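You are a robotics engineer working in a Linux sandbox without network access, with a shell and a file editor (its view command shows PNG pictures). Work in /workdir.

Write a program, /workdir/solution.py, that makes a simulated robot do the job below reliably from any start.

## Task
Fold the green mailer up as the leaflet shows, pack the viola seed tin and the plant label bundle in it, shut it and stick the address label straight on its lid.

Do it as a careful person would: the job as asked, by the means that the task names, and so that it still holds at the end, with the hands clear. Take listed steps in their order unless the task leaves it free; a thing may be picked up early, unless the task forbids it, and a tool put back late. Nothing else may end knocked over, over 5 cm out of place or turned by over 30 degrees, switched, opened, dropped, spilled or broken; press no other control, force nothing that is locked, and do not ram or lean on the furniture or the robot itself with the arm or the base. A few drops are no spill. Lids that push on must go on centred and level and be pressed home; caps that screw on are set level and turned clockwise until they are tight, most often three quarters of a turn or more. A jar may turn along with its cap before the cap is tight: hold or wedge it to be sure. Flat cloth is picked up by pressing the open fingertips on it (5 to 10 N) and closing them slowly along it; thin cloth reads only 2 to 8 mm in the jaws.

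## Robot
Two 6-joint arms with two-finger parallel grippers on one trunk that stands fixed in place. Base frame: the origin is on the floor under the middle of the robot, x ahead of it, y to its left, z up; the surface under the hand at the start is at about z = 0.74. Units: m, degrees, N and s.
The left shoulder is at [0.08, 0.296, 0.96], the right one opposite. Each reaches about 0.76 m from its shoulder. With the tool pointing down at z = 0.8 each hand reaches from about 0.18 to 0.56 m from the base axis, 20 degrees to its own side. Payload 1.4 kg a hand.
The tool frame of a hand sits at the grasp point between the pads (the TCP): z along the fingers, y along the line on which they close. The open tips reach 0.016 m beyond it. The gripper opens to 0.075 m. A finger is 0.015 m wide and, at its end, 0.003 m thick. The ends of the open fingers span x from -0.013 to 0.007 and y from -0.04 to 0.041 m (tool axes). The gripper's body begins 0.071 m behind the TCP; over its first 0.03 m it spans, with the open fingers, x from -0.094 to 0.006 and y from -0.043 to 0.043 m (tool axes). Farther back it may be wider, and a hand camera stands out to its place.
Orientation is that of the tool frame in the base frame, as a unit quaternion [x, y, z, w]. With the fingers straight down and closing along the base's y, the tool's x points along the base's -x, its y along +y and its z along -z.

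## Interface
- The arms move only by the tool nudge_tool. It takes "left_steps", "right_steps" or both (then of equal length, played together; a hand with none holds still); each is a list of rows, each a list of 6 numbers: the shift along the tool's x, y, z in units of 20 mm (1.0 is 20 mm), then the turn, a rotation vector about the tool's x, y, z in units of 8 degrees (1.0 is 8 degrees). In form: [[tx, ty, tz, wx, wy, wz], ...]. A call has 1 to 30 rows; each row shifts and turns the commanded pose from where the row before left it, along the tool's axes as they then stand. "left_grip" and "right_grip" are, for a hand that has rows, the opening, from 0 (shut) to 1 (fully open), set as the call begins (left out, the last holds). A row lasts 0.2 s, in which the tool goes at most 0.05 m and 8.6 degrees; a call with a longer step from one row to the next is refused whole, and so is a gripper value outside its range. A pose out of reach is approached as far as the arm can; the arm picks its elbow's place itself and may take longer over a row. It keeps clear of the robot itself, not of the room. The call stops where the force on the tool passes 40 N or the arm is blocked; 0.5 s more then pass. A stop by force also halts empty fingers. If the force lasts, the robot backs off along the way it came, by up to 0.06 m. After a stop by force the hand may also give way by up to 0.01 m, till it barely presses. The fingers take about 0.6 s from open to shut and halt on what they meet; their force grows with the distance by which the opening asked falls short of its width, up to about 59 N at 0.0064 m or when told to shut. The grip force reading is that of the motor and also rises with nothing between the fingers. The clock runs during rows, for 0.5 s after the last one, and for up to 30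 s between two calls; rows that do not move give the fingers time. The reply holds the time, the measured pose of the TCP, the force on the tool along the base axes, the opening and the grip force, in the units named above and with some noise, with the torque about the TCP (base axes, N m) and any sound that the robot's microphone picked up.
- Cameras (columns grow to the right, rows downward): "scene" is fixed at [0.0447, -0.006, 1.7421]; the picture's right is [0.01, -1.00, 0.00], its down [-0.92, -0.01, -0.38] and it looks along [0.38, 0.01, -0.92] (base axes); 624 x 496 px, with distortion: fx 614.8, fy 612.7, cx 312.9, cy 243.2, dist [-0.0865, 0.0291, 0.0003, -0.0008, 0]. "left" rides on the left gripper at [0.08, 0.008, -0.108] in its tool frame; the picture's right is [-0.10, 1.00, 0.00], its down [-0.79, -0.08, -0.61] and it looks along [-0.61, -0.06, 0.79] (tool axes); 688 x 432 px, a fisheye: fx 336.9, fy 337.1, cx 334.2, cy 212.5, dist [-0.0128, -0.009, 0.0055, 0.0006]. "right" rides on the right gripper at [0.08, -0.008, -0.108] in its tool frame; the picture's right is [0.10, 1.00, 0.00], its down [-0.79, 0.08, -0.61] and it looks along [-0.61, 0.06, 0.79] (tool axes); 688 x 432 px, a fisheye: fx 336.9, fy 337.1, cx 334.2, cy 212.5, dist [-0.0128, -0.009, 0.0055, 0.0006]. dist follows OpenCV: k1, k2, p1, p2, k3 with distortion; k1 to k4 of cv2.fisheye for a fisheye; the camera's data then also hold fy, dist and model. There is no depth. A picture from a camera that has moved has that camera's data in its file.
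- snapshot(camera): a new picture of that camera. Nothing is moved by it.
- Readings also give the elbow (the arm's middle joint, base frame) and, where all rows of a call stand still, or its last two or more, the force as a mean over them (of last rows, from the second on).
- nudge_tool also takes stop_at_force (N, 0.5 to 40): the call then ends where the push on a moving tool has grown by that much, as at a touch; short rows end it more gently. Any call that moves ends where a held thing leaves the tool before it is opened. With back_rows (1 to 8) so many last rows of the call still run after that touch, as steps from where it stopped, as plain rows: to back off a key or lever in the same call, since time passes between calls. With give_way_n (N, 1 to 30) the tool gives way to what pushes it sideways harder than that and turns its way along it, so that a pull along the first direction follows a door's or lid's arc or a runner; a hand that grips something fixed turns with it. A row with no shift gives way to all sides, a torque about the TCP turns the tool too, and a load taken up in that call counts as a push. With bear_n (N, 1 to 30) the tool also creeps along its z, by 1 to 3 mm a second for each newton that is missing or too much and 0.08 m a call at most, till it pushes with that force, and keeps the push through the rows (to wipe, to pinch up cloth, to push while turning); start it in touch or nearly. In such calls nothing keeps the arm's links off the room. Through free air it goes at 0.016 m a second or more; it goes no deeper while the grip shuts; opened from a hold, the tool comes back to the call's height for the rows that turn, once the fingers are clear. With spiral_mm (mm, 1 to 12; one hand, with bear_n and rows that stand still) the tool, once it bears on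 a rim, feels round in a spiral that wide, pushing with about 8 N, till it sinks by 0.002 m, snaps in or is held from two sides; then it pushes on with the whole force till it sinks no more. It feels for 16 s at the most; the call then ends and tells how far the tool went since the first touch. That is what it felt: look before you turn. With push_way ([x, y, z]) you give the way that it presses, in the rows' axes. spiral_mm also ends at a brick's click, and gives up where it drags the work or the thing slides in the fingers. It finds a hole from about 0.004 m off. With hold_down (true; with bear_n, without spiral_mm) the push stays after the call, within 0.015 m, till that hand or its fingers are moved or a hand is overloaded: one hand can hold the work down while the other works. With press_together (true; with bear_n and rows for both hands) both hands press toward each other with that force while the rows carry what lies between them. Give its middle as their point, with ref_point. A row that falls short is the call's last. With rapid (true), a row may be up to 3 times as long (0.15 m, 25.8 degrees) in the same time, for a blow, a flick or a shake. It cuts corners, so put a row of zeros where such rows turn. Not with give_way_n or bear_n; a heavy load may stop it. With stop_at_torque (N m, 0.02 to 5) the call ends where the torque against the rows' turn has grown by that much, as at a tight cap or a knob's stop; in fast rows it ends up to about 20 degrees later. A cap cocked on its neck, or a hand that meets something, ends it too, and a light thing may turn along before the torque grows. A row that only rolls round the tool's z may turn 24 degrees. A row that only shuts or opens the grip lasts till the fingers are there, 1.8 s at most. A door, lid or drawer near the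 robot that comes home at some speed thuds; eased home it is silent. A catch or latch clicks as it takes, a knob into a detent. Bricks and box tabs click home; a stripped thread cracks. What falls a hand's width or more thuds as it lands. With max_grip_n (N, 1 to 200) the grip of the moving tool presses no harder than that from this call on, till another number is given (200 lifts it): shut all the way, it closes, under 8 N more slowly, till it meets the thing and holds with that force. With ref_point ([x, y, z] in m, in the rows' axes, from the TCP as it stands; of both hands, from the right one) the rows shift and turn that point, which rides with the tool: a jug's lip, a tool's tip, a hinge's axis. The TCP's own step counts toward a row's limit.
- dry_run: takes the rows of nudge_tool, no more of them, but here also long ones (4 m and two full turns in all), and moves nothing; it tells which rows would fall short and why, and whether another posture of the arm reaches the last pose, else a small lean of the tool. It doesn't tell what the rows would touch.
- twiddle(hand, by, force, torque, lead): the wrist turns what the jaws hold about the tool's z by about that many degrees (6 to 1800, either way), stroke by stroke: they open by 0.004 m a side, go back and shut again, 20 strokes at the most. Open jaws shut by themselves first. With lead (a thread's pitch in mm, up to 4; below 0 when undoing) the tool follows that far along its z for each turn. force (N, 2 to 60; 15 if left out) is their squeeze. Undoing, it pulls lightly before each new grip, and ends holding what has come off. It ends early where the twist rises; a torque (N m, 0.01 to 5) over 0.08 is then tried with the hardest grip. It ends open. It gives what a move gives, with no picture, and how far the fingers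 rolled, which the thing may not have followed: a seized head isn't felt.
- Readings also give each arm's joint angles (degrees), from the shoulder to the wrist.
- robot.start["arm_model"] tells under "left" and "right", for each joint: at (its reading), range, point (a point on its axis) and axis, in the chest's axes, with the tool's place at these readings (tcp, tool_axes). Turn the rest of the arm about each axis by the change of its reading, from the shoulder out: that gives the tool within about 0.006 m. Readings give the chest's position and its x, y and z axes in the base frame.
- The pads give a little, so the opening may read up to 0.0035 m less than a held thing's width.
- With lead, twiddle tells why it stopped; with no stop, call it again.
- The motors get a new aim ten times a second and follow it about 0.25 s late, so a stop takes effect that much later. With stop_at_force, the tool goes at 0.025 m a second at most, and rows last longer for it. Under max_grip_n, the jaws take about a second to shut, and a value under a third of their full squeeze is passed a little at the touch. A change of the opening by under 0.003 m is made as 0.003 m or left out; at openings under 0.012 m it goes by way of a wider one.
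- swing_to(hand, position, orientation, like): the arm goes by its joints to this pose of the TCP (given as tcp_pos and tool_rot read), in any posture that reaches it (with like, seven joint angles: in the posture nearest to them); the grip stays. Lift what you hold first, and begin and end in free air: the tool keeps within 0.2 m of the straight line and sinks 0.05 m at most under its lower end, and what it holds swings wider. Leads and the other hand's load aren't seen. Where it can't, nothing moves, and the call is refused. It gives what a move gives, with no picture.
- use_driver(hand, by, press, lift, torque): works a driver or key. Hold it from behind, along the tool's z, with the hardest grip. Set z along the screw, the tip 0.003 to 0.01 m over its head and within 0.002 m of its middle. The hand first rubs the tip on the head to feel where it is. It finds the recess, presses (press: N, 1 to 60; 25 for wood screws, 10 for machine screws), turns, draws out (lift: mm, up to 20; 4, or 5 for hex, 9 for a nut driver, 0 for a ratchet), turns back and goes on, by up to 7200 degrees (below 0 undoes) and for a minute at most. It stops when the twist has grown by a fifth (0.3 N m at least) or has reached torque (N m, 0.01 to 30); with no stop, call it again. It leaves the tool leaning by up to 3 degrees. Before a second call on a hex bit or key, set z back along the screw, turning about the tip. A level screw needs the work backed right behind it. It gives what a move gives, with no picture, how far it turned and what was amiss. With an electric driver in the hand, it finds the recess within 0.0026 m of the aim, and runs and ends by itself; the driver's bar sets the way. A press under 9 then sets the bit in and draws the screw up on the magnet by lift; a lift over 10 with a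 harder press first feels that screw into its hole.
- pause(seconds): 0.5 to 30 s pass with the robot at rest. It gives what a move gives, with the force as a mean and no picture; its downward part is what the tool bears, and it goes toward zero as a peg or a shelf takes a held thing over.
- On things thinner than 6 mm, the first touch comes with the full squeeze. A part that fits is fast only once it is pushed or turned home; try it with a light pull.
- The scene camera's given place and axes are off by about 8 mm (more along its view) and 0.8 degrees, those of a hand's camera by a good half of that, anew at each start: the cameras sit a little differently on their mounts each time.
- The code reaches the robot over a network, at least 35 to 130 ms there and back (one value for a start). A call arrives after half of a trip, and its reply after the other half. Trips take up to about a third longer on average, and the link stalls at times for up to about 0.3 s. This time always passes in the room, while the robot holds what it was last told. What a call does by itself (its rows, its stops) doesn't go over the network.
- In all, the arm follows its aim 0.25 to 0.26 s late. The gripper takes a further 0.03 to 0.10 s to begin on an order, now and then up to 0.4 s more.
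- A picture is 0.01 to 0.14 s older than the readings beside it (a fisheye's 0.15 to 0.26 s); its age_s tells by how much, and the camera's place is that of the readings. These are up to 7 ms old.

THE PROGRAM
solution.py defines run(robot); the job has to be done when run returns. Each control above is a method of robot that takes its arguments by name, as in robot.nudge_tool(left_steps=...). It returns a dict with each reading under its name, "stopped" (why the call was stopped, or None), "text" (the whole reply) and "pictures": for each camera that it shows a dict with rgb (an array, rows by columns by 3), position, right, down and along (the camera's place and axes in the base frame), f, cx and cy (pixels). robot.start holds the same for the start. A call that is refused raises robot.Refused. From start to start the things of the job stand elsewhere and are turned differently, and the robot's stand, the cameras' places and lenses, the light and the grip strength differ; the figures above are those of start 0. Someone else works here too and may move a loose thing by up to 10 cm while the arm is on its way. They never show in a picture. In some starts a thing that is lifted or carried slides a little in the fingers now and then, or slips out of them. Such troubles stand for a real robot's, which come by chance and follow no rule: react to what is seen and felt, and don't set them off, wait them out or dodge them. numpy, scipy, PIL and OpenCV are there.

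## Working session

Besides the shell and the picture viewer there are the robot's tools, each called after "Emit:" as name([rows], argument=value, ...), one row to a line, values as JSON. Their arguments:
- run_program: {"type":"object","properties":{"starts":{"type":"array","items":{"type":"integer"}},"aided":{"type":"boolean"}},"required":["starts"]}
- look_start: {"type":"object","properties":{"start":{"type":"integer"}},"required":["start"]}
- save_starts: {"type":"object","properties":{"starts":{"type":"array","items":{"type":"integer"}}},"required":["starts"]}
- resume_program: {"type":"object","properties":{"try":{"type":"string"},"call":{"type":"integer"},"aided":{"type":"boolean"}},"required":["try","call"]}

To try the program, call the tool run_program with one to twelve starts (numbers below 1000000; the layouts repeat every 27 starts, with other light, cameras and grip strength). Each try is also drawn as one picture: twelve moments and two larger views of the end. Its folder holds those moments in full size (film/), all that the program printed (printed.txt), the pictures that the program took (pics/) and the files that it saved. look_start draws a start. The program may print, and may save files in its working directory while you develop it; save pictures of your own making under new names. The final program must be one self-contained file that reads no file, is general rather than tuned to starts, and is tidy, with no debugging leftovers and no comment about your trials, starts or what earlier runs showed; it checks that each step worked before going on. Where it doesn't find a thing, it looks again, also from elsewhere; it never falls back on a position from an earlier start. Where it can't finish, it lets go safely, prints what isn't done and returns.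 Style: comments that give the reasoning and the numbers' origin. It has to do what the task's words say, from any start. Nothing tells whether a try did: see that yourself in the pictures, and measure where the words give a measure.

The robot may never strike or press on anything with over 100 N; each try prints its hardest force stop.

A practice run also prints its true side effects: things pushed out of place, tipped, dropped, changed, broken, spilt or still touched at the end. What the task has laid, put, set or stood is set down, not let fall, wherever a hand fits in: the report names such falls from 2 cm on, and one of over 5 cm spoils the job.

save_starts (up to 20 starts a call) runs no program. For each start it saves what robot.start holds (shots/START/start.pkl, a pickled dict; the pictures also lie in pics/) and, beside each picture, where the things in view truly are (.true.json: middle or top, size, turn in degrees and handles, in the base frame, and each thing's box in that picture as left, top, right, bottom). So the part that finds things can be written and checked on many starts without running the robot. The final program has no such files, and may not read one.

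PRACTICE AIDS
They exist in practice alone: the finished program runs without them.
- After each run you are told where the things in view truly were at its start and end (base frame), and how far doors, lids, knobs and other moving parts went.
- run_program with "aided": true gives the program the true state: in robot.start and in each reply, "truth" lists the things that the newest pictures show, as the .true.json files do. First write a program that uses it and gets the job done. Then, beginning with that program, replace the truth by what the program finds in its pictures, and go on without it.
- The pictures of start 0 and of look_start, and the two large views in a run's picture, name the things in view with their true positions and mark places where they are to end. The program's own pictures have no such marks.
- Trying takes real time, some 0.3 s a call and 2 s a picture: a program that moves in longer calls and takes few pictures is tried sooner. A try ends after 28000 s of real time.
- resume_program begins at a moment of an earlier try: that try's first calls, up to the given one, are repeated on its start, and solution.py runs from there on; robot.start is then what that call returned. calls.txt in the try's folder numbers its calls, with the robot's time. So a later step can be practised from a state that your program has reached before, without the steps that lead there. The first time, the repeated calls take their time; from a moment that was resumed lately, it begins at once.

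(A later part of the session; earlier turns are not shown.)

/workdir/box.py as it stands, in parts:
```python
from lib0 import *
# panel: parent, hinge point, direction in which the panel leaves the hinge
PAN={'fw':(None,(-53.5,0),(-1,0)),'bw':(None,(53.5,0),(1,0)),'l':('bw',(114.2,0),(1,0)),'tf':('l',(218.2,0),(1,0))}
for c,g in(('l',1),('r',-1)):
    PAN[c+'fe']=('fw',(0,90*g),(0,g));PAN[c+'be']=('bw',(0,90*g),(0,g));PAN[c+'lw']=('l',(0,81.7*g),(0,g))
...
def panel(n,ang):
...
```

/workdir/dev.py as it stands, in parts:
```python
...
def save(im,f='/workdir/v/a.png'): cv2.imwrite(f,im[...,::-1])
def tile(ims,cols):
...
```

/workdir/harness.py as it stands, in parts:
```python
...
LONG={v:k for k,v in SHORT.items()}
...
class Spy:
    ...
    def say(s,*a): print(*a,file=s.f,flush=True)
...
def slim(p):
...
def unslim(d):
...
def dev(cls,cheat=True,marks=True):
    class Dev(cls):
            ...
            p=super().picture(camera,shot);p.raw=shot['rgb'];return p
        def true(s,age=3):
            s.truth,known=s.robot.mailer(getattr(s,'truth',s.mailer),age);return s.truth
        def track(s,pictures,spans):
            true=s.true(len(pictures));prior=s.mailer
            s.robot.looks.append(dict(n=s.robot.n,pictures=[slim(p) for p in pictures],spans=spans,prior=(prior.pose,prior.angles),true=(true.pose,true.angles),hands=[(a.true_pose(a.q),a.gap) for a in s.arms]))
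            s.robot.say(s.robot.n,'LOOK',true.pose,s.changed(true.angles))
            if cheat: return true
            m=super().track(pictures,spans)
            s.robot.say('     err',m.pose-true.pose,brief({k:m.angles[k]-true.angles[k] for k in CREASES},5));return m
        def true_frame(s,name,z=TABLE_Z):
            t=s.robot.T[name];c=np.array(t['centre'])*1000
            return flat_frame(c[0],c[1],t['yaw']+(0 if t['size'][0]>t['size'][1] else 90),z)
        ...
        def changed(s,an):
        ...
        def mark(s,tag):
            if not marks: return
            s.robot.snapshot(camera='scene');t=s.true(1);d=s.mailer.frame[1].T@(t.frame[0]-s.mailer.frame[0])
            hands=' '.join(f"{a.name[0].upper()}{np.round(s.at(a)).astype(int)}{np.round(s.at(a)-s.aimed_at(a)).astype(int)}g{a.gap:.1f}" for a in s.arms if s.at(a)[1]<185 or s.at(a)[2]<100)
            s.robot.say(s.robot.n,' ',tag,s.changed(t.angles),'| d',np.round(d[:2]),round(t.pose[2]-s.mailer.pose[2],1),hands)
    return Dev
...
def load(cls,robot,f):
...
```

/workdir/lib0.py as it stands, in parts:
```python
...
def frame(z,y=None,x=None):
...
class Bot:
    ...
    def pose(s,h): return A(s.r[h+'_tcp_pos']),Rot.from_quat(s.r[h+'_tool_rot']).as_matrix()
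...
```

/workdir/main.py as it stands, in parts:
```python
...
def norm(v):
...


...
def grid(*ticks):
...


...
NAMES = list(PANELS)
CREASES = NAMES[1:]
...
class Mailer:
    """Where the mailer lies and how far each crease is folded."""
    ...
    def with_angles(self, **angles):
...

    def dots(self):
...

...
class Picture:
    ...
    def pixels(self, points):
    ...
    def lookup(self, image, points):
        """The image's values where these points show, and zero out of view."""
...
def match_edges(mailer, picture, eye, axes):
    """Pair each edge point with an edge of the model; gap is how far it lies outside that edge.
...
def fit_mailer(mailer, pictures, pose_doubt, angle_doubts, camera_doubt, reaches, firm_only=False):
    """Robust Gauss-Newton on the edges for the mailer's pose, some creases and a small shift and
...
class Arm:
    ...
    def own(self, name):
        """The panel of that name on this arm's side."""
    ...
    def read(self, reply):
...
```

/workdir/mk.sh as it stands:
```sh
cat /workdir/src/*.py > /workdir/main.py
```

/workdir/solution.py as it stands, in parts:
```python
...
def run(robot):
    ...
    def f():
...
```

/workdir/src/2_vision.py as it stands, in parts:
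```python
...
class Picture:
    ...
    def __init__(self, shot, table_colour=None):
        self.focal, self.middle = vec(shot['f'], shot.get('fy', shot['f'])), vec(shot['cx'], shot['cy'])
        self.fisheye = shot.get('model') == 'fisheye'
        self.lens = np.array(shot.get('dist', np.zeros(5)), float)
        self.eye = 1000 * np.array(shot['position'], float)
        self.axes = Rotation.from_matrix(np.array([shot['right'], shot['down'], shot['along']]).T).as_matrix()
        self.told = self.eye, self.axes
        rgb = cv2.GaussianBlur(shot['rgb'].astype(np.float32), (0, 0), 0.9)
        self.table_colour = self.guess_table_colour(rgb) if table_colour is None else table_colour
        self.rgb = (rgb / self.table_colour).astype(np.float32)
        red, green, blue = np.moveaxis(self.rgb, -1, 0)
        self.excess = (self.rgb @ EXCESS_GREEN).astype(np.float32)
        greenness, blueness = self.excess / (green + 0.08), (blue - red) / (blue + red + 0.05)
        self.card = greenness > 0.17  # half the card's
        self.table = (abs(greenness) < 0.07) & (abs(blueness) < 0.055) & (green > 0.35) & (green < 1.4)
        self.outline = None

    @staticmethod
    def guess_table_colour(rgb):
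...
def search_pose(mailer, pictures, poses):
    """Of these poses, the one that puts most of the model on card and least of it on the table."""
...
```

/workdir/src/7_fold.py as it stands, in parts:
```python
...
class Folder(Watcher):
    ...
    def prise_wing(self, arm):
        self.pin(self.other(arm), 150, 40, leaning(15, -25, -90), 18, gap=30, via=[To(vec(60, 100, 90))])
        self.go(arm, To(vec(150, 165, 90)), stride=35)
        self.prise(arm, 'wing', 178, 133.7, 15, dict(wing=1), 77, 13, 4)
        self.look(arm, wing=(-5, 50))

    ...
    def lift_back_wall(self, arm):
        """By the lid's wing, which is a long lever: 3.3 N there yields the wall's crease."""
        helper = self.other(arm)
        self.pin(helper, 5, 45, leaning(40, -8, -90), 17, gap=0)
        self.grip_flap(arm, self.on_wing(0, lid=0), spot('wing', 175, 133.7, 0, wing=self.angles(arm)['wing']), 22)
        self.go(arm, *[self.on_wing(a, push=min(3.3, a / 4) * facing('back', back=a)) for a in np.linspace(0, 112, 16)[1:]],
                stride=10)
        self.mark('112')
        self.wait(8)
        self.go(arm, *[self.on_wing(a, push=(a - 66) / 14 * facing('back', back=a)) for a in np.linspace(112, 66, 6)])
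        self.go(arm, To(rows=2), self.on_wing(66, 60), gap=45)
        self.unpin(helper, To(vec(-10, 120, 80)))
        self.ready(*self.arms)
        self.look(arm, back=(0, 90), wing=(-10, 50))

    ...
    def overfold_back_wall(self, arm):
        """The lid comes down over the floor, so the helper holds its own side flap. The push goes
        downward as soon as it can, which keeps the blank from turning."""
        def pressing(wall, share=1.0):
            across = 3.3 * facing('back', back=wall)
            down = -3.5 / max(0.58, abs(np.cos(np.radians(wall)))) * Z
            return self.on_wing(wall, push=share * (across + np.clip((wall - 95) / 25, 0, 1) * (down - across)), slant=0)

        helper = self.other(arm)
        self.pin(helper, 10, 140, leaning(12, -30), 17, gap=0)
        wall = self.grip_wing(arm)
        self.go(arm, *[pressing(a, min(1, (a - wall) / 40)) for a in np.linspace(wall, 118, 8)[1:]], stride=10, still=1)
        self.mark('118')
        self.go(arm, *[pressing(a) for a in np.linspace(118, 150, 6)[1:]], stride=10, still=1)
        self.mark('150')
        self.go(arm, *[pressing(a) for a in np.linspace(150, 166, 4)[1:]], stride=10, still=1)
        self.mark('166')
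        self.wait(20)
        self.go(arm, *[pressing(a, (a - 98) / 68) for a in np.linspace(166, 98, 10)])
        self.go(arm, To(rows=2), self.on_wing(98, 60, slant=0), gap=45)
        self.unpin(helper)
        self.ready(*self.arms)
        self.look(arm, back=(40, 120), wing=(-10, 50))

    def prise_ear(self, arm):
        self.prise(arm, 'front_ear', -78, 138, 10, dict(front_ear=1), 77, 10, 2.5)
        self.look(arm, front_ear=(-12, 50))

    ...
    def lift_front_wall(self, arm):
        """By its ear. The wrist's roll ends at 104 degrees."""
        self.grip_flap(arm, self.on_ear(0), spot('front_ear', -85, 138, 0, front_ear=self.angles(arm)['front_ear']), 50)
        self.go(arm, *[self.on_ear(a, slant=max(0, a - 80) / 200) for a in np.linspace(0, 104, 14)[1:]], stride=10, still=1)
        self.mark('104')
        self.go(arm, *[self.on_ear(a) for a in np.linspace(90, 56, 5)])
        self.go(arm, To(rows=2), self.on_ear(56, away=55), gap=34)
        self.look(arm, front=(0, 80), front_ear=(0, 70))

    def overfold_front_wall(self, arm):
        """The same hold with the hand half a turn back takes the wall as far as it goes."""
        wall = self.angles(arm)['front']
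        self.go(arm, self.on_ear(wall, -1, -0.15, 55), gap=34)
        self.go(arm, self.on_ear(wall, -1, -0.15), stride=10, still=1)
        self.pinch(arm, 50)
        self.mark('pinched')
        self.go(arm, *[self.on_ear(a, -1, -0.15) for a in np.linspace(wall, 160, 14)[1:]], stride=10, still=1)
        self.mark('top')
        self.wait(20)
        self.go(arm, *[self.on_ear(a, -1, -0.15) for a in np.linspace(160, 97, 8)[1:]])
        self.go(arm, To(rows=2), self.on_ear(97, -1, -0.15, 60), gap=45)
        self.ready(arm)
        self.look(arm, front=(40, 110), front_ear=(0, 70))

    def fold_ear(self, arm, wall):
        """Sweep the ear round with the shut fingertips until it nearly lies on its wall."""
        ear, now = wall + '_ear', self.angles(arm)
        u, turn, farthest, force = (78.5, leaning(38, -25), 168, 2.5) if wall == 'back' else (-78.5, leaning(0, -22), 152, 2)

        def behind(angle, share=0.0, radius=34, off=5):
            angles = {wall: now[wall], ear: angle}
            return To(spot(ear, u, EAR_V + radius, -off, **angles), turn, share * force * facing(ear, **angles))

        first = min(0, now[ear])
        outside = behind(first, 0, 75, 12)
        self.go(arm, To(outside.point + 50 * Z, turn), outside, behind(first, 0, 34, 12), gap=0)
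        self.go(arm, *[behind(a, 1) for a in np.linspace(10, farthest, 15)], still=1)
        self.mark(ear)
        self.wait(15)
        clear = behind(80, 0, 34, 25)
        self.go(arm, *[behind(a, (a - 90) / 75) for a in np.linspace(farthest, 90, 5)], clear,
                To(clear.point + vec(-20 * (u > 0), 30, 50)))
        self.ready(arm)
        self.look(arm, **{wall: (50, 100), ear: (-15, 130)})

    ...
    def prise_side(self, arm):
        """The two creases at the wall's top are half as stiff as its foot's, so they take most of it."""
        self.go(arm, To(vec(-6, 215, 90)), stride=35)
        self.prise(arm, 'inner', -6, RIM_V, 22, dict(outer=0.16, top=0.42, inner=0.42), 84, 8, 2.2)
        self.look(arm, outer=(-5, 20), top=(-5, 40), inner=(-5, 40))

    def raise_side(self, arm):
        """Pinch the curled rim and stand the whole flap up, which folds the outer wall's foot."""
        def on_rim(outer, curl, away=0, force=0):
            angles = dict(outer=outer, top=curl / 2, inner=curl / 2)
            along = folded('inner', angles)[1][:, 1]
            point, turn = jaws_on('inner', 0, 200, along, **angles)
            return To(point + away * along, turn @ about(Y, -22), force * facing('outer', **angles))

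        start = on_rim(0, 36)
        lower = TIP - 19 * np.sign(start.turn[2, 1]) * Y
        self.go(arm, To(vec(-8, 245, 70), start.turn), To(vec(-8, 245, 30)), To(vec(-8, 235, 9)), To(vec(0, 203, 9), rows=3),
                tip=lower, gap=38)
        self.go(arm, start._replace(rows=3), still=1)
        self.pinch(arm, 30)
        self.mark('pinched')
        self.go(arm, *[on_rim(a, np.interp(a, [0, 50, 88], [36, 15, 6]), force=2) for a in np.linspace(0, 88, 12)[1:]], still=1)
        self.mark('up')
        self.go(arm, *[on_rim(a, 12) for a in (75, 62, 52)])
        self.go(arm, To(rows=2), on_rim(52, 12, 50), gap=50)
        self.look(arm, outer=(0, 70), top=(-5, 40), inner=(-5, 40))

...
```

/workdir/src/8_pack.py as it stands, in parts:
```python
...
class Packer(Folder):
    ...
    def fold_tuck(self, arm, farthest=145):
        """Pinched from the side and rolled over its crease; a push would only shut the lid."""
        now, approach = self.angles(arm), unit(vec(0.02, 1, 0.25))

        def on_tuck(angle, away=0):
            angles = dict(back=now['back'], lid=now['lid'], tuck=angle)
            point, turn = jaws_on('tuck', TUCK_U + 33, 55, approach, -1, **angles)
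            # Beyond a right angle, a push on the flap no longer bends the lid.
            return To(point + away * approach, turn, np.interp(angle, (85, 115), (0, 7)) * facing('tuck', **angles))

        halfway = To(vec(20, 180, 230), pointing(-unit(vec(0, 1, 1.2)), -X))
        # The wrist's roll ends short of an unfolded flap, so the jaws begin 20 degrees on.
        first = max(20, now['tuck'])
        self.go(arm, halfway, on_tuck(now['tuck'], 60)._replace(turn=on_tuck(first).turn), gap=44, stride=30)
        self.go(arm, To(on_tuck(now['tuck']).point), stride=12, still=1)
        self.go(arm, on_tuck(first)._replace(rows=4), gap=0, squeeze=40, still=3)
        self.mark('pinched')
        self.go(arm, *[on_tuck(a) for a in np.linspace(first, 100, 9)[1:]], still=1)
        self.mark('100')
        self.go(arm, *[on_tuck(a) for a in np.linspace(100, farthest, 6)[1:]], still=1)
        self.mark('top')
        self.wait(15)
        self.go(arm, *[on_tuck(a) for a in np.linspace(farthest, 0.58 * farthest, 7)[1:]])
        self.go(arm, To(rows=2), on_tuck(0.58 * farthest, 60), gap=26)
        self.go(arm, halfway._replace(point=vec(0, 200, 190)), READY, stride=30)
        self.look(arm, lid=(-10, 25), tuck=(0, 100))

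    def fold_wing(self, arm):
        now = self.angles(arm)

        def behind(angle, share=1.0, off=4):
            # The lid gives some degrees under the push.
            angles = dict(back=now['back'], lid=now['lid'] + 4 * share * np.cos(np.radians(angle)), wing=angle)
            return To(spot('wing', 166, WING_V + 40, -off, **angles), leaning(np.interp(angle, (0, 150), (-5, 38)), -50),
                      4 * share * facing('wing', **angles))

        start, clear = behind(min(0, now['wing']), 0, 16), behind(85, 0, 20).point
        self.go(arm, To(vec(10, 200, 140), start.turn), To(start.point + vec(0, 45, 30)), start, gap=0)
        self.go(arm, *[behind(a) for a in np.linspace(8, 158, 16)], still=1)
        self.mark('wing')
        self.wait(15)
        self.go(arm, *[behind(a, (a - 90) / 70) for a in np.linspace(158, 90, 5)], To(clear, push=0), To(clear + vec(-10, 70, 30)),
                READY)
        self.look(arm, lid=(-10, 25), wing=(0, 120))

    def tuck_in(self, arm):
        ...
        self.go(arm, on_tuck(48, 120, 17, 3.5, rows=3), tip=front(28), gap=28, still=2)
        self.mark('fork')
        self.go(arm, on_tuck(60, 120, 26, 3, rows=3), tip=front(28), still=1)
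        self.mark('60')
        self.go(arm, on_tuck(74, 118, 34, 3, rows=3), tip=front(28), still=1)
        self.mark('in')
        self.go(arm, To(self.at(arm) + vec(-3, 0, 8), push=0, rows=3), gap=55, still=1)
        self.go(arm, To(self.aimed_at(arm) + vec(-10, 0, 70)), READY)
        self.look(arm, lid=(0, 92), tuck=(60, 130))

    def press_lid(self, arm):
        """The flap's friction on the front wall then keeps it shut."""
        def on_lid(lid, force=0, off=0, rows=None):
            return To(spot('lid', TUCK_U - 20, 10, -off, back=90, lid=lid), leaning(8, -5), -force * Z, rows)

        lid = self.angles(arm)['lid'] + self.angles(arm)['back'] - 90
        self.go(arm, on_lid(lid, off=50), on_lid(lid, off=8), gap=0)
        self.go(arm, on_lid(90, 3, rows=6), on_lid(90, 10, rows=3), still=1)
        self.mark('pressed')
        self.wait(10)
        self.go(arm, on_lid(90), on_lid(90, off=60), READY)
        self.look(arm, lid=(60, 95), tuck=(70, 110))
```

View /workdir/v/a.png

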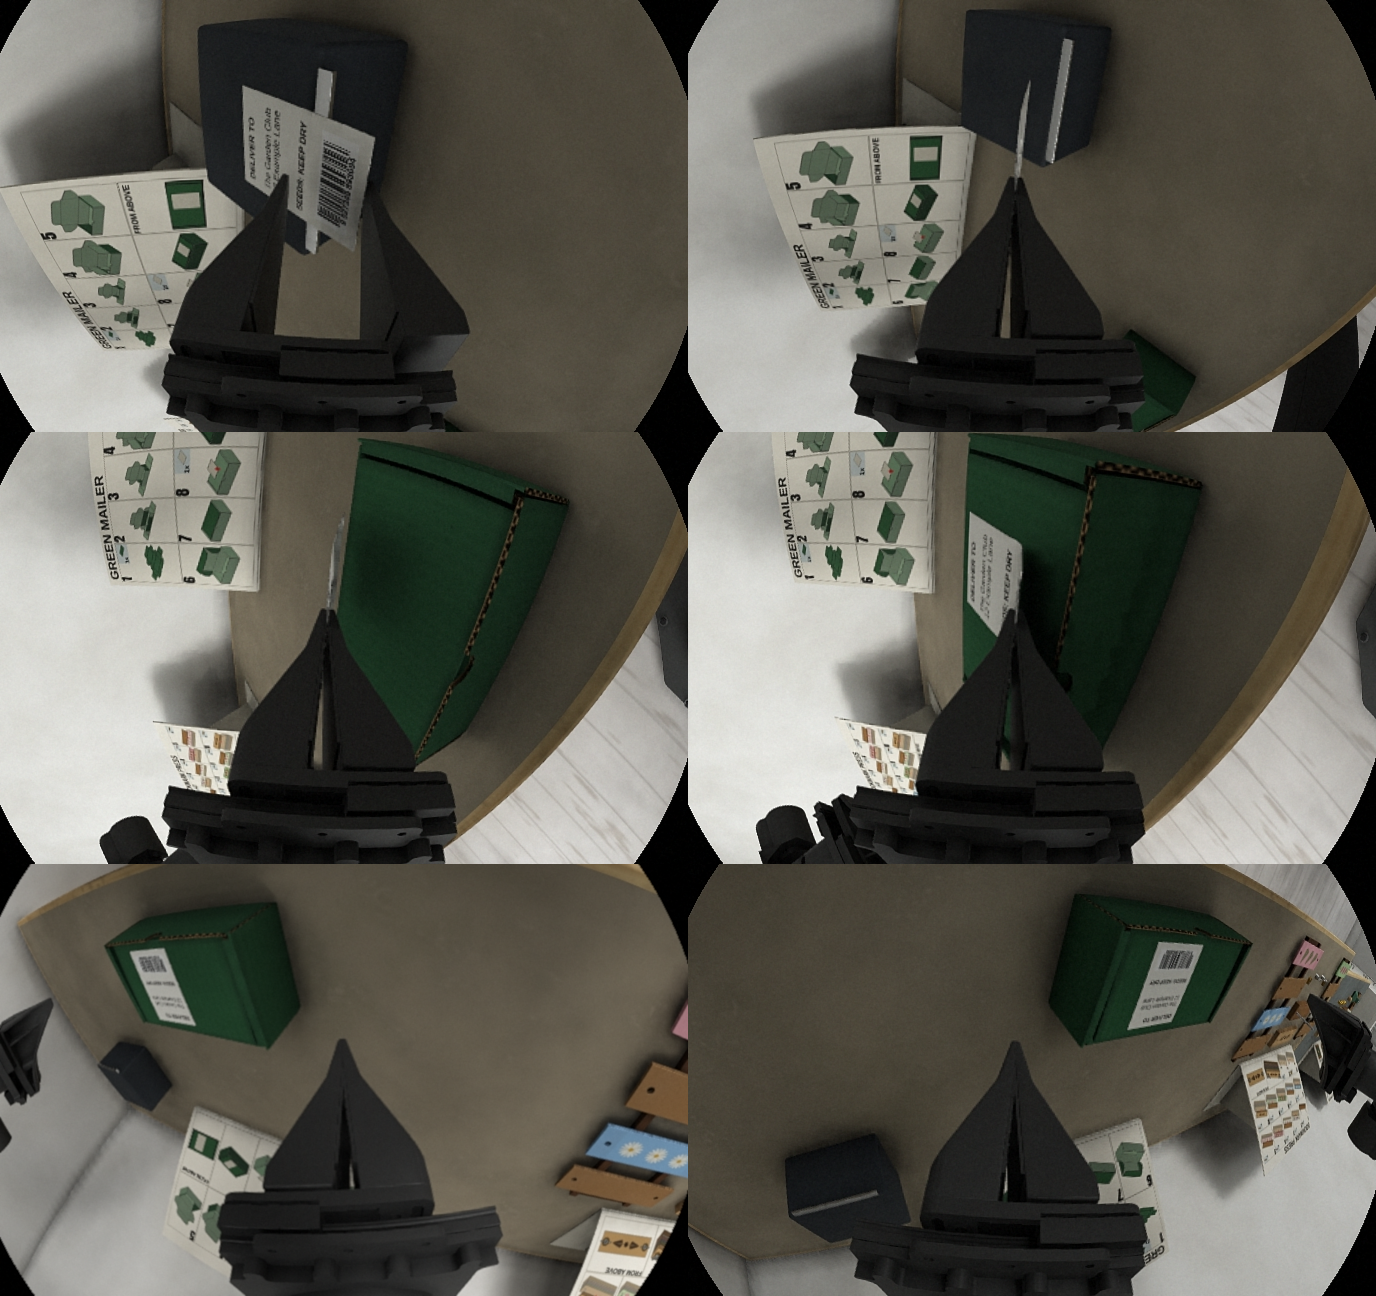

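```bash
cd /workdir && cat > src/5_watch.py <<'E'
# ---------------------------------------------------------------------------- following the mailer

def misfit(mailer, pictures, reach):
    """The share of the edge points, per picture, that lie farther than about reach from the model."""
    total = 0.0
    for picture in pictures:
        match = match_edges(mailer, picture, picture.eye, picture.axes)
        squares = (match.gap / np.where(match.firm, reach, 0.6 * reach)) ** 2
        total += np.where(match.firm, 1, 0.4) @ (squares / (1 + squares)) / 450
        total += 2 * picture.lookup(picture.table, mailer.dots()).mean()
    return total


def explained(mailer, pictures):
    """The share of the outline in all pictures that the model accounts for."""
    matches = [match_edges(mailer, picture, picture.eye, picture.axes) for picture in pictures]
    hits = np.concatenate([(abs(m.gap) < 3 + m.depth / 250)[m.firm] for m in matches])
    return hits.sum() / max(len(hits), 100)


def refit(mailer, pictures, spans, stiff):
    """Scan the creases just worked on through their spans, then polish everything together."""
    doubts = {crease: 1 if crease in stiff else 25 if crease in spans else 5 for crease in CREASES}
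    for reach, reaches in ((7, (16, 10, 7)), (3.5, (7, 5, 3, 2))):
        for crease in sorted(spans, key=NAMES.index):
            tries = [mailer.with_angles(**{crease: a}) for a in np.arange(spans[crease][0], spans[crease][1] + 1, 6)]
            mailer = min([mailer] + tries, key=lambda m: misfit(m, pictures, reach))
        mailer = fit_mailer(mailer, pictures, (20, 20, 10), doubts, (0.8, 0.2), reaches).mailer
    return mailer


class Watcher(Rig):
    """Keeps the mailer's pose and crease angles up to date."""

    def angles(self, arm):
        """The crease angles, with this arm's side under the left side's names."""
        return {name: self.mailer.angles[arm.own(name)] for name in CREASES if not name.endswith('_r')}

    def look(self, arm=None, **spans):
        """Refit the mailer to new pictures; spans say where the creases just worked on may now be."""
        pictures = [self.picture(camera) for camera in ('scene', 'left', 'right')]
        self.mailer = self.track(pictures, {(arm or self.left).own(name): span for name, span in spans.items()})
        return self.angles(arm or self.left)

    def track(self, pictures, spans):
        return refit(self.mailer, pictures, spans, ())


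E
sh mk.sh
cat > tk.py <<'E'
"tracker test on recorded looks: tk.py chain run..."
from harness import *
import glob
def looks(runs):
    for r in runs:
        for l in pickle.load(open(glob.glob(f'/workdir/runs/{r}*/looks.pkl')[0],'rb')): yield r,l
def overlay(p,m,col=(255,0,0),im=None):
    im=(np.clip(p.raw/255*1.5,0,1)**0.8*255).astype(np.uint8).copy() if im is None else im
    for e in m.edges.reshape(-1,2,3):
        cv2.polylines(im,[np.rint(p.pixels(np.linspace(*e,8))*4).astype(np.int32)],False,col,1,cv2.LINE_AA,2)
    return im
if __name__=='__main__':
    for r,l in looks(sys.argv[1:]):
        P=[unslim(d) for d in l['pictures']];true=Mailer(*l['true']);t=time.time()
        m=refit(Mailer(*l['prior']),P,l['spans'],())
        print(r,l['n'],f'{time.time()-t:.1f}s',m.pose-true.pose,f'ex {explained(m,P):.2f}/{explained(true,P):.2f}',' '.join(f'{LONG[k]}={m.angles[k]:.0f}({true.angles[k]:.0f})' for k in CREASES if abs(m.angles[k]-true.angles[k])>4.5))
E
python tk.py 085 086 089 090
```

```text
085 57 0.3s [-0.  -3.3 -0.3] ex 1.00/0.99 
085 72 0.5s [ 4.  -1.8 -0.4] ex 0.79/0.68 rbe=6(0)
085 90 1.1s [ 0.3 -3.8 -0.4] ex 1.00/0.92 
085 97 0.2s [ 0.5 -3.7 -0.2] ex 0.99/0.94 
085 117 0.9s [ 0.8 -3.5 -0.4] ex 0.98/0.93 
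085 134 0.5s [-0.2 -3.4 -0.3] ex 0.83/0.80 l=8(4)
085 146 0.9s [-0.4 -2.8 -0.3] ex 0.98/0.79 
085 159 0.9s [-1.3 -3.5 -0.7] ex 0.96/0.93 rfe=3(-7)
085 171 1.1s [ 0.4 -4.  -0.5] ex 0.96/0.85 lfe=96(153)
085 180 1.1s [ 0.1 -4.1 -0.5] ex 0.96/0.86 lfe=150(92) lbe=106(162)
085 186 0.2s [ 1.  -3.3 -0.4] ex 1.00/0.86 lbe=161(98)
085 195 1.1s [ 1.  -3.1 -0.4] ex 1.00/0.92 
085 204 1.0s [ 0.9 -3.  -0.3] ex 1.00/0.92 
086 210 0.2s [ 0.2 -4.2 -0.6] ex 0.99/0.90 
086 216 0.2s [ 1.9 -2.8 -0.3] ex 0.96/0.86 fw=77(86) lbe=103(98)
086 228 0.2s [-0.1 -4.3 -0.2] ex 0.81/0.82 bw=74(86)
086 242 0.8s [ 0.6 -3.  -0.3] ex 0.96/0.89 
086 253 1.0s [-0.4 -3.6 -0.1] ex 0.97/0.91 
086 259 0.2s [ 0.1 -4.6 -0.3] ex 0.92/0.81 
086 280 0.2s [ 2.  -3.6 -0.5] ex 0.93/0.93 l=-3(4) lbe=99(90) llw=2(-4) rlw=7(0) low=39(90) lwt=5(82) liw=13(98)
086 296 0.7s [ 0.8 -5.4 -0.5] ex 0.93/0.76 l=-1(5) llw=2(-4) rlw=7(0) rwt=12(19) riw=5(-0)
086 307 0.9s [ 0.9 -4.  -0.3] ex 0.98/0.98 
086 326 0.2s [ 0.2 -3.5 -0.4] ex 1.00/0.94 rfe=99(90) rbe=107(90) row=43(90) rwt=19(84) riw=1(96)
089 340 0.2s [ 0.9 -3.2 -0.1] ex 0.99/0.99 
089 360 0.2s [ 1.5 -3.5 -0.2] ex 0.99/0.99 
089 378 0.2s [ 1.1 -2.9 -0.1] ex 0.99/0.99 
090 388 0.2s [ 1.1 -3.9 -0. ] ex 0.99/0.99 
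090 403 0.8s [ 2.  -5.1 -0.5] ex 0.92/0.74 tf=7(110) rwt=82(94) riw=95(86)
090 411 0.8s [ 0.7 -6.3 -0.3] ex 0.96/0.83 tf=116(66) llw=116(98)
090 417 0.2s [ 1.  -4.8 -0.2] ex 0.98/0.87 
090 424 0.2s [ 1.5 -3.4 -0.4] ex 0.99/0.96 llw=98(88) rwt=88(93)
090 432 0.9s [-0.1 -1.7 -0.5] ex 0.99/0.99 
090 440 0.2s [ 1.2 -3.1 -0.1] ex 0.99/0.99 tf=69(64) rwt=87(92)
090 457 1.0s [ 0.9 -3.3 -0.2] ex 1.00/1.00 tf=120(101)
090 465 0.6s [ 1.5 -2.6 -0.3] ex 1.00/1.00 tf=106(88) rwt=86(92)
```

```bash
cd /workdir && cat > tv.py <<'E'
"tv.py run:n ... overlay of tracker (red) on recorded looks"
from tk import *
from dev import save,tile
ims=[]
for a in sys.argv[1:]:
    r,n=a.split(':');l=[l for _,l in looks([r]) if l['n']==int(n)][0]
    P=[unslim(d) for d in l['pictures']];m=Mailer(*l['got']) if 'got' in l else refit(Mailer(*l['prior']),P,l['spans'],())
    for p in P[-3:]:
        im=overlay(p,m);c=np.clip(p.pixels(m.dots()).mean(0),(210,160),(im.shape[1]-210,im.shape[0]-160)).astype(int);ims.append(im[c[1]-160:c[1]+160,c[0]-210:c[0]+210])
save(tile(ims,3))
E
python tv.py 090:403 090:411 085:72 086:296
```

```text
(no output)
```

View /workdir/v/a.png

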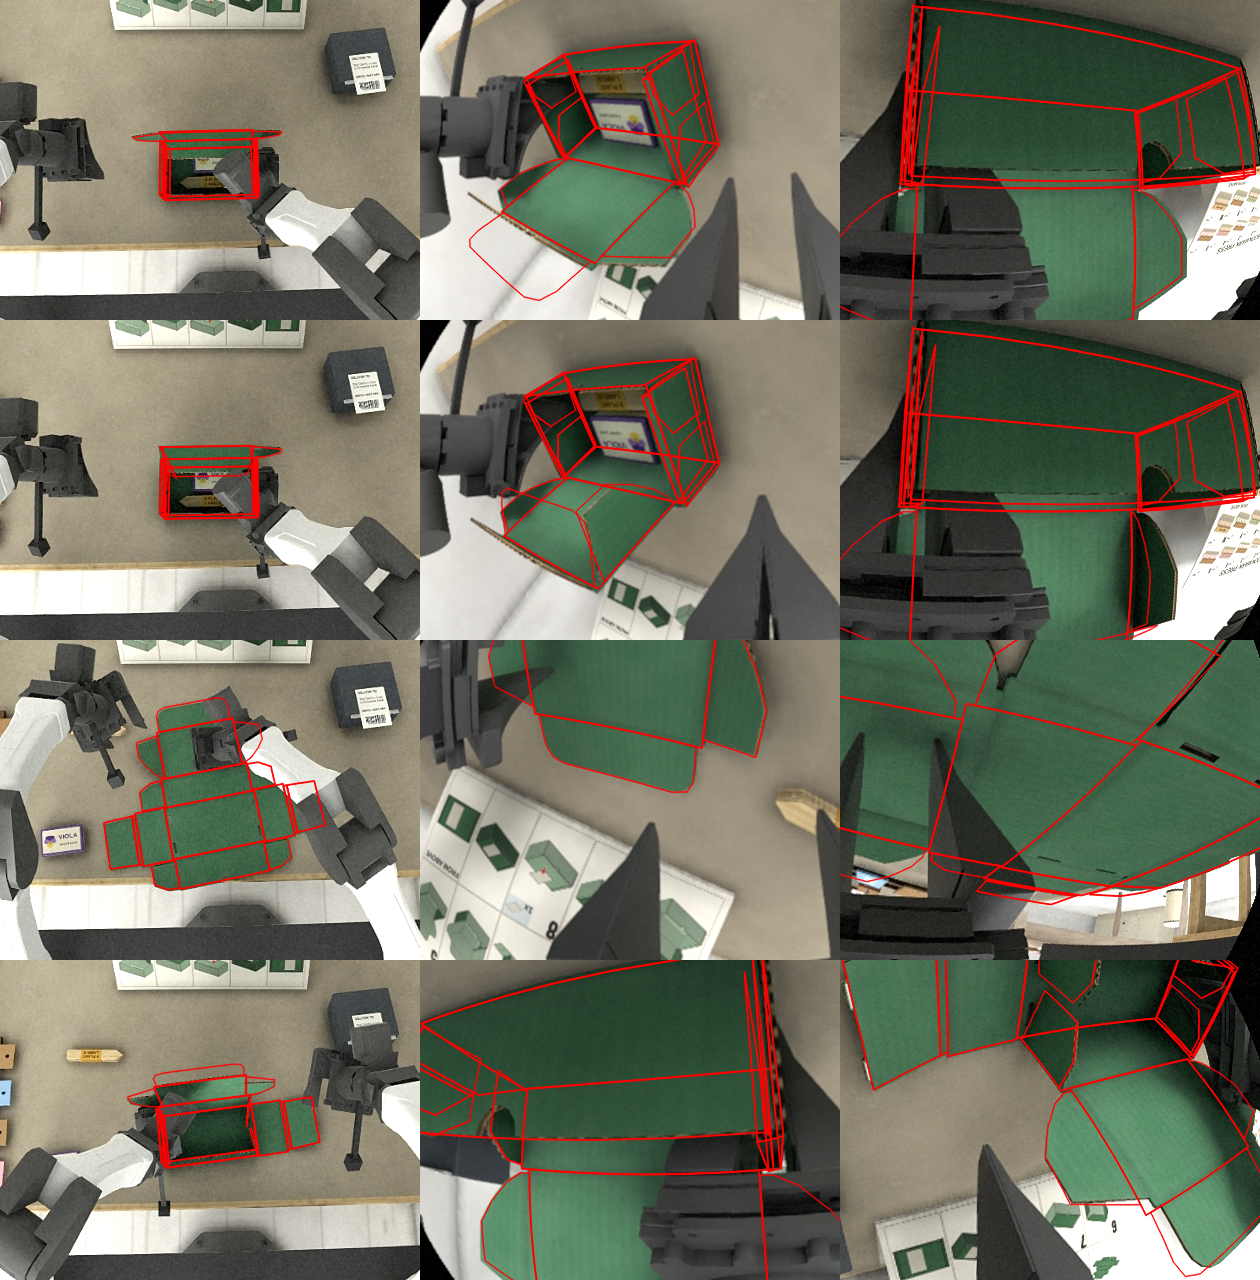

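```bash
cd /workdir && cat > src/5_watch.py <<'E'
# ---------------------------------------------------------------------------- following the mailer

def misfit(mailer, pictures, reach):
    """Counts the edge points farther than about reach from the model, and the model's points on background."""
    total, dots = 0.0, mailer.dots()
    for picture in pictures:
        match = match_edges(mailer, picture, picture.eye, picture.axes)
        squares = (match.gap / np.where(match.firm, reach, 0.6 * reach)) ** 2
        total += np.where(match.firm, 1, 0.4) @ (squares / (1 + squares)) + 2 * picture.lookup(picture.background, dots).sum()
    return total


def explained(mailer, pictures):
    """The share of the outline in all pictures that the model accounts for."""
    matches = [match_edges(mailer, picture, picture.eye, picture.axes) for picture in pictures]
    hits = np.concatenate([(abs(m.gap) < 3 + m.depth / 250)[m.firm] for m in matches])
    return hits.sum() / max(len(hits), 60)


def refit(before, pictures, expected, locked):
    """Creases just worked on may be anywhere from where they were to beyond where they are
    expected. They are scanned through that span, and then everything is polished together."""
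    doubts = {crease: 20 if crease in expected else 4 for crease in CREASES if crease not in locked}
    spans = {crease: sorted((before.angles[crease], expected[crease])) for crease in doubts if crease in expected}

    def cost(mailer, reach):
        return misfit(mailer, pictures, reach) + sum(abs(mailer.angles[c] - expected[c]) for c in spans) / 10

    def scan(mailer, reach):
        for crease, (low, high) in spans.items():
            tries = [mailer.with_angles(**{crease: angle}) for angle in np.arange(low - 15, high + 25, 6)]
            mailer = min([mailer] + tries, key=lambda m: cost(m, reach))
        return mailer

    def polish(mailer, reaches):
        return fit_mailer(mailer, pictures, (20, 20, 10), doubts, (0.8, 0.2), reaches).mailer

    starts = [before.with_angles(**expected), before][:1 + (len(spans) > 1)]
    rough = [polish(scan(start, 7), (16, 10, 7)) for start in starts]
    return polish(scan(min(rough, key=lambda m: cost(m, 4)), 3.5), (7, 5, 3, 2))


class Watcher(Rig):
    """Keeps the mailer's pose and crease angles up to date."""

    def __init__(self, robot):
        super().__init__(robot)
        self.locked = set()  # creases that can no longer move, or no longer be seen

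    def angles(self, arm):
        """The crease angles, with this arm's side under the left side's names."""
        return {name: self.mailer.angles[arm.own(name)] for name in CREASES if not name.endswith('_r')}

    def lock(self, arm, **angles):
        angles = {arm.own(name): angle for name, angle in angles.items()}
        self.mailer = self.mailer.with_angles(**angles)
        self.locked |= set(angles)

    def look(self, arm=None, **expected):
        """Refit the mailer to new pictures. An arm that pushes bends unread, so its camera is left out."""
        arm = arm or self.left
        pictures = [self.picture(camera) for camera in ['scene'] + [a.name for a in self.arms if not a.push.any()]]
        self.mailer = self.track(pictures, {arm.own(name): angle for name, angle in expected.items()})
        return self.angles(arm)

    def track(self, pictures, expected):
        mailer = refit(self.mailer, pictures, expected, self.locked)
        if explained(mailer, pictures) < 0.7:  # it may have been moved: up to 10 cm, and turned
            poses = self.mailer.pose + grid(*[np.arange(-132, 133, 12)] * 2, np.arange(-36, 37, 6))
            moved = Mailer(search_pose(self.mailer.with_angles(**expected), pictures, poses)[0].pose, self.mailer.angles)
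            mailer = min(mailer, refit(moved, pictures, expected, self.locked), key=lambda m: misfit(m, pictures, 4))
        return mailer


E
python - <<'E'
s=open('/workdir/src/2_vision.py').read()
s=s.replace('''        self.outline = None

''','''        # Where the mailer surely is not. Pale things count only from a hand: from above they may be an arm.
        behind = self.table | ((green > 1.3) & ~self.card & self.fisheye)
        self.background = cv2.erode(behind.astype(np.uint8), np.ones((5, 5), np.uint8))
        self.outline = None

''',1)
open('/workdir/src/2_vision.py','w').write(s)
s=open('/workdir/src/7_fold.py').read()
for a,b in [("wing=(-5, 50))","wing=36)"),("back=(0, 90), wing=(-10, 50))","back=58, wing=5)"),("back=(40, 120), wing=(-10, 50))","back=88, wing=0)"),("front_ear=(-12, 50))","front_ear=36)"),
 ("front=(0, 80), front_ear=(0, 70))","front=50, front_ear=25)"),("front=(40, 110), front_ear=(0, 70))","front=85, front_ear=20)"),("**{wall: (50, 100), ear: (-15, 130)})","**{wall: 75, ear: 95})"),
 ("outer=(-5, 20), top=(-5, 40), inner=(-5, 40))","top=17, inner=12)"),("outer=(0, 70), top=(-5, 40), inner=(-5, 40))","outer=38, top=10, inner=8)")]:
    assert a in s,a;s=s.replace(a,b)
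open('/workdir/src/7_fold.py','w').write(s)
s=open('/workdir/src/8_pack.py').read()
for a,b in [("lid=(-10, 25), tuck=(0, 100))","lid=4, tuck=70)"),("lid=(-10, 25), wing=(0, 120))","wing=98)"),("lid=(0, 92), tuck=(60, 130))","lid=74, tuck=101)"),("lid=(60, 95), tuck=(70, 110))","lid=91, tuck=88)")]:
    assert a in s,a;s=s.replace(a,b)
open('/workdir/src/8_pack.py','w').write(s)
s=open('/workdir/harness.py').read()
a=s.index("        def true(s,age=3)");b=s.index("        def true_frame")
s=s[:a]+'''        def true(s,age=3):
            s.truth,s.known=s.robot.mailer(getattr(s,'truth',s.mailer),age);return s.truth
        def track(s,pictures,spans):
            true=s.true(len(pictures));prior=s.mailer;t=time.time()
            m=true if cheat else super().track(pictures,spans)
            s.robot.looks.append(dict(n=s.robot.n,pictures=[slim(p) for p in pictures],spans=spans,prior=(prior.pose,prior.angles),true=(true.pose,true.angles),known=s.known,got=(m.pose,m.angles),locked=set(s.locked)))
            if not hasattr(s,'bias'): s.bias=m.pose-true.pose
            e=m.pose-true.pose-s.bias;bad=' '.join(f'{LONG[k]}={m.angles[k]:.0f}({true.angles[k]:.0f})' for k in CREASES if k in s.known and k not in s.locked and abs(m.angles[k]-true.angles[k])>6)
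            s.robot.say(s.robot.n,'LOOK',np.round(m.pose).astype(int),s.changed(m.angles),*(['POSE',e] if norm(e*[1,1,2])>3.5 else []),*(['ERR',bad] if bad else []),*([f'ex {x:.2f}'] if (x:=explained(m,pictures))<0.85 else []))
            return m
'''+s[b:]
s=s.replace("d=s.mailer.frame[1].T@(t.frame[0]-s.mailer.frame[0])","b=getattr(s,'bias',np.zeros(3));d=s.mailer.frame[1].T@(t.frame[0]+b*[1,1,0]-s.mailer.frame[0])").replace("round(t.pose[2]-s.mailer.pose[2],1)","round(t.pose[2]+b[2]-s.mailer.pose[2])")
s=s.replace("tag,s.changed(t.angles),","tag,s.changed({k:t.angles[k] for k in s.known}),")
open('/workdir/harness.py','w').write(s)
E
sh mk.sh; cat > tk1.py <<'E'
from tk import *
EXP={57:{},72:dict(wing=36),90:dict(back=58,wing=5),117:dict(back=88,wing=0),134:dict(front_ear=36),146:dict(front=50,front_ear=25),159:dict(front=85,front_ear=20),171:dict(front=75,front_ear=95),180:dict(back=75,back_ear=95),195:dict(front=75,front_ear_r=95),204:dict(back=75,back_ear_r=95),216:dict(front=86),228:dict(back=86),242:dict(top=17,inner=12),253:dict(outer=38,top=10,inner=8),280:dict(outer=90,top=82,inner=98),296:dict(top_r=17,inner_r=12),307:dict(outer_r=38,top_r=10,inner_r=8),326:dict(outer_r=90,top_r=82,inner_r=98),403:dict(lid=4,tuck=70),411:dict(wing=98),432:dict(wing_r=98),457:dict(lid=74,tuck=101),465:dict(lid=91,tuck=88)}
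m=None;locked=set()
for r,l in looks(['085','086','089','090']):
    P=[unslim(d) for d in l['pictures']];true=Mailer(*l['true']);t=time.time()
    P=[p for i,p in enumerate(P) if i==0 or l['hands'][i-1][0][0][2]>800]
    m=Mailer(l['prior'][0],(m or true).angles)
    m=refit(m,P,EXP.get(l['n'],{}),locked)
    if l['n']==280: locked|={'outer','top','inner','front_ear','back_ear'}
    if l['n']==326: locked|={k+'_r' for k in locked}
    print(r,l['n'],len(P),f'{time.time()-t:.1f}s',m.pose-true.pose-[0.5,-3.5,-0.3],f'ex {explained(m,P):.2f}',' '.join(f'{LONG[k]}={m.angles[k]:.0f}({true.angles[k]:.0f})' for k in CREASES if abs(m.angles[k]-true.angles[k])>4.5 and k not in locked))
E
python tk1.py
```

```text
085 57 3 0.2s [-0.5  0.3  0. ] ex 1.00 
085 72 2 0.3s [3.  0.8 0. ] ex 0.94 
085 90 3 1.4s [-0.2 -0.3 -0.1] ex 1.00 
085 97 3 0.2s [ 0.  -0.2  0.1] ex 0.99 
085 117 3 1.1s [ 0.2  0.  -0.1] ex 0.97 rbe=-5(-15)
085 134 2 0.4s [-0.3  0.2  0. ] ex 0.79 rbe=-5(-15) rlw=5(0)
085 146 2 0.8s [-0.1  0.4  0.1] ex 1.00 
085 159 2 0.8s [ 1.1  0.3 -0.1] ex 0.99 
085 171 2 1.1s [ 1.1  0.1 -0. ] ex 1.00 lfe=95(153)
085 180 2 1.0s [ 0.9  0.1 -0.1] ex 0.99 lbe=104(162)
085 186 2 0.2s [ 0.8 -1.3 -0.1] ex 1.00 lfe=94(90) lbe=104(98)
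085 195 2 1.1s [ 0.7 -1.2 -0. ] ex 1.00 lbe=104(98)
085 204 2 1.1s [ 0.6 -0.8  0.1] ex 1.00 lbe=104(98)
086 210 2 0.2s [ 0.4  0.2 -0.1] ex 1.00 lbe=105(98)
086 216 2 0.3s [1.3 0.2 0.1] ex 0.99 lbe=105(98)
086 228 2 0.3s [1.8 0.5 0.3] ex 1.00 lbe=103(98)
086 242 2 0.7s [0.5 1.7 0. ] ex 0.99 
086 253 2 1.0s [1.  0.3 0.2] ex 0.97 
086 259 2 0.2s [1.1 0.1 0.1] ex 0.99 
086 280 2 1.7s [ 1.5 -0.5 -0.1] ex 0.94 l=-3(4) llw=2(-4) rlw=7(0)
086 296 2 0.7s [ 1.5 -1.5 -0.1] ex 0.92 l=-1(5) rbe=108(103) llw=2(-4) rlw=7(0)
086 307 2 1.0s [ 0.7 -0.7 -0.1] ex 0.93 l=-2(4) rbe=108(103) llw=3(-4) rlw=7(0)
086 326 1 0.7s [ 0.8 -0.4 -0.1] ex 0.93 l=-2(5) llw=5(-4) rlw=7(-0)
089 340 3 0.2s [0.9 0.1 0.1] ex 0.93 llw=2(-4) rlw=11(-0)
089 360 3 0.2s [ 2.  -1.   0.1] ex 0.93 tf=7(0) llw=5(-4) rlw=12(-0)
089 378 3 0.2s [1.1 0.2 0.2] ex 0.96 tf=14(0) llw=2(-4) rlw=9(-0)
090 388 2 0.1s [ 2.3 -4.8  0.9] ex 0.98 tf=8(0) rlw=8(-0)
090 403 2 0.8s [ 3.2 -4.5 -0.4] ex 0.95 tf=81(110)
090 411 2 0.5s [ 1.7 -4.9 -0.2] ex 0.96 l=8(3) tf=81(66) llw=109(98)
090 417 3 0.2s [ 0.8 -1.7  0. ] ex 0.98 tf=79(66)
090 424 2 0.1s [ 1.2  0.2 -0. ] ex 0.98 tf=75(66) llw=100(88)
090 432 2 0.5s [-0.7  2.  -0.1] ex 0.99 tf=71(66) llw=101(87)
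090 440 3 0.2s [1.  0.3 0.2] ex 0.99 tf=72(64) llw=91(87)
090 457 3 1.5s [ 0.4 -2.   0.1] ex 1.00 tf=119(101)
090 465 3 1.2s [ 1.4  0.7 -0. ] ex 1.00 tf=109(88)
```

```bash
cd /workdir && cat > tv2.py <<'E'
from tk import *
from dev import save,tile
def edgeview(p,m,zoom=2,size=(300,210)):
    im=(np.clip(p.raw/255*1.5,0,1)**0.8*255).astype(np.uint8);c=np.clip(p.pixels(m.dots()).mean(0)-np.array(size)/2,0,(im.shape[1]-size[0],im.shape[0]-size[1])).astype(int)
    im=cv2.resize(im[c[1]:c[1]+size[1],c[0]:c[0]+size[0]],None,fx=zoom,fy=zoom,interpolation=cv2.INTER_CUBIC);f=lambda X:(p.pixels(X)-c+0.5)*zoom-0.5
    for e in m.edges.reshape(-1,2,3): cv2.polylines(im,[np.rint(f(np.linspace(*e,8))*4).astype(np.int32)],False,(255,0,0),1,cv2.LINE_AA,2)
    mt=match_edges(m,p,p.eye,p.axes)
    for x,fi in zip(f(p.eye+mt.ray*100),mt.firm): cv2.circle(im,tuple(np.rint(x).astype(int)),1,(255,255,0) if fi else (0,255,255),-1)
    return im
if __name__=='__main__':
    ims=[]
    for r,n,idx in(('090',388,(0,1)),('089',378,(1,2))):
        l=[l for _,l in looks([r]) if l['n']==n][0];m=Mailer(l['true'][0]+[0.5,-3.5,-0.3],l['true'][1])
        ims+=[edgeview(unslim(l['pictures'][i]),m,size=(330,300)) for i in idx]
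    save(tile(ims,2))
E
python tv2.py
```

```text
(no output)
```

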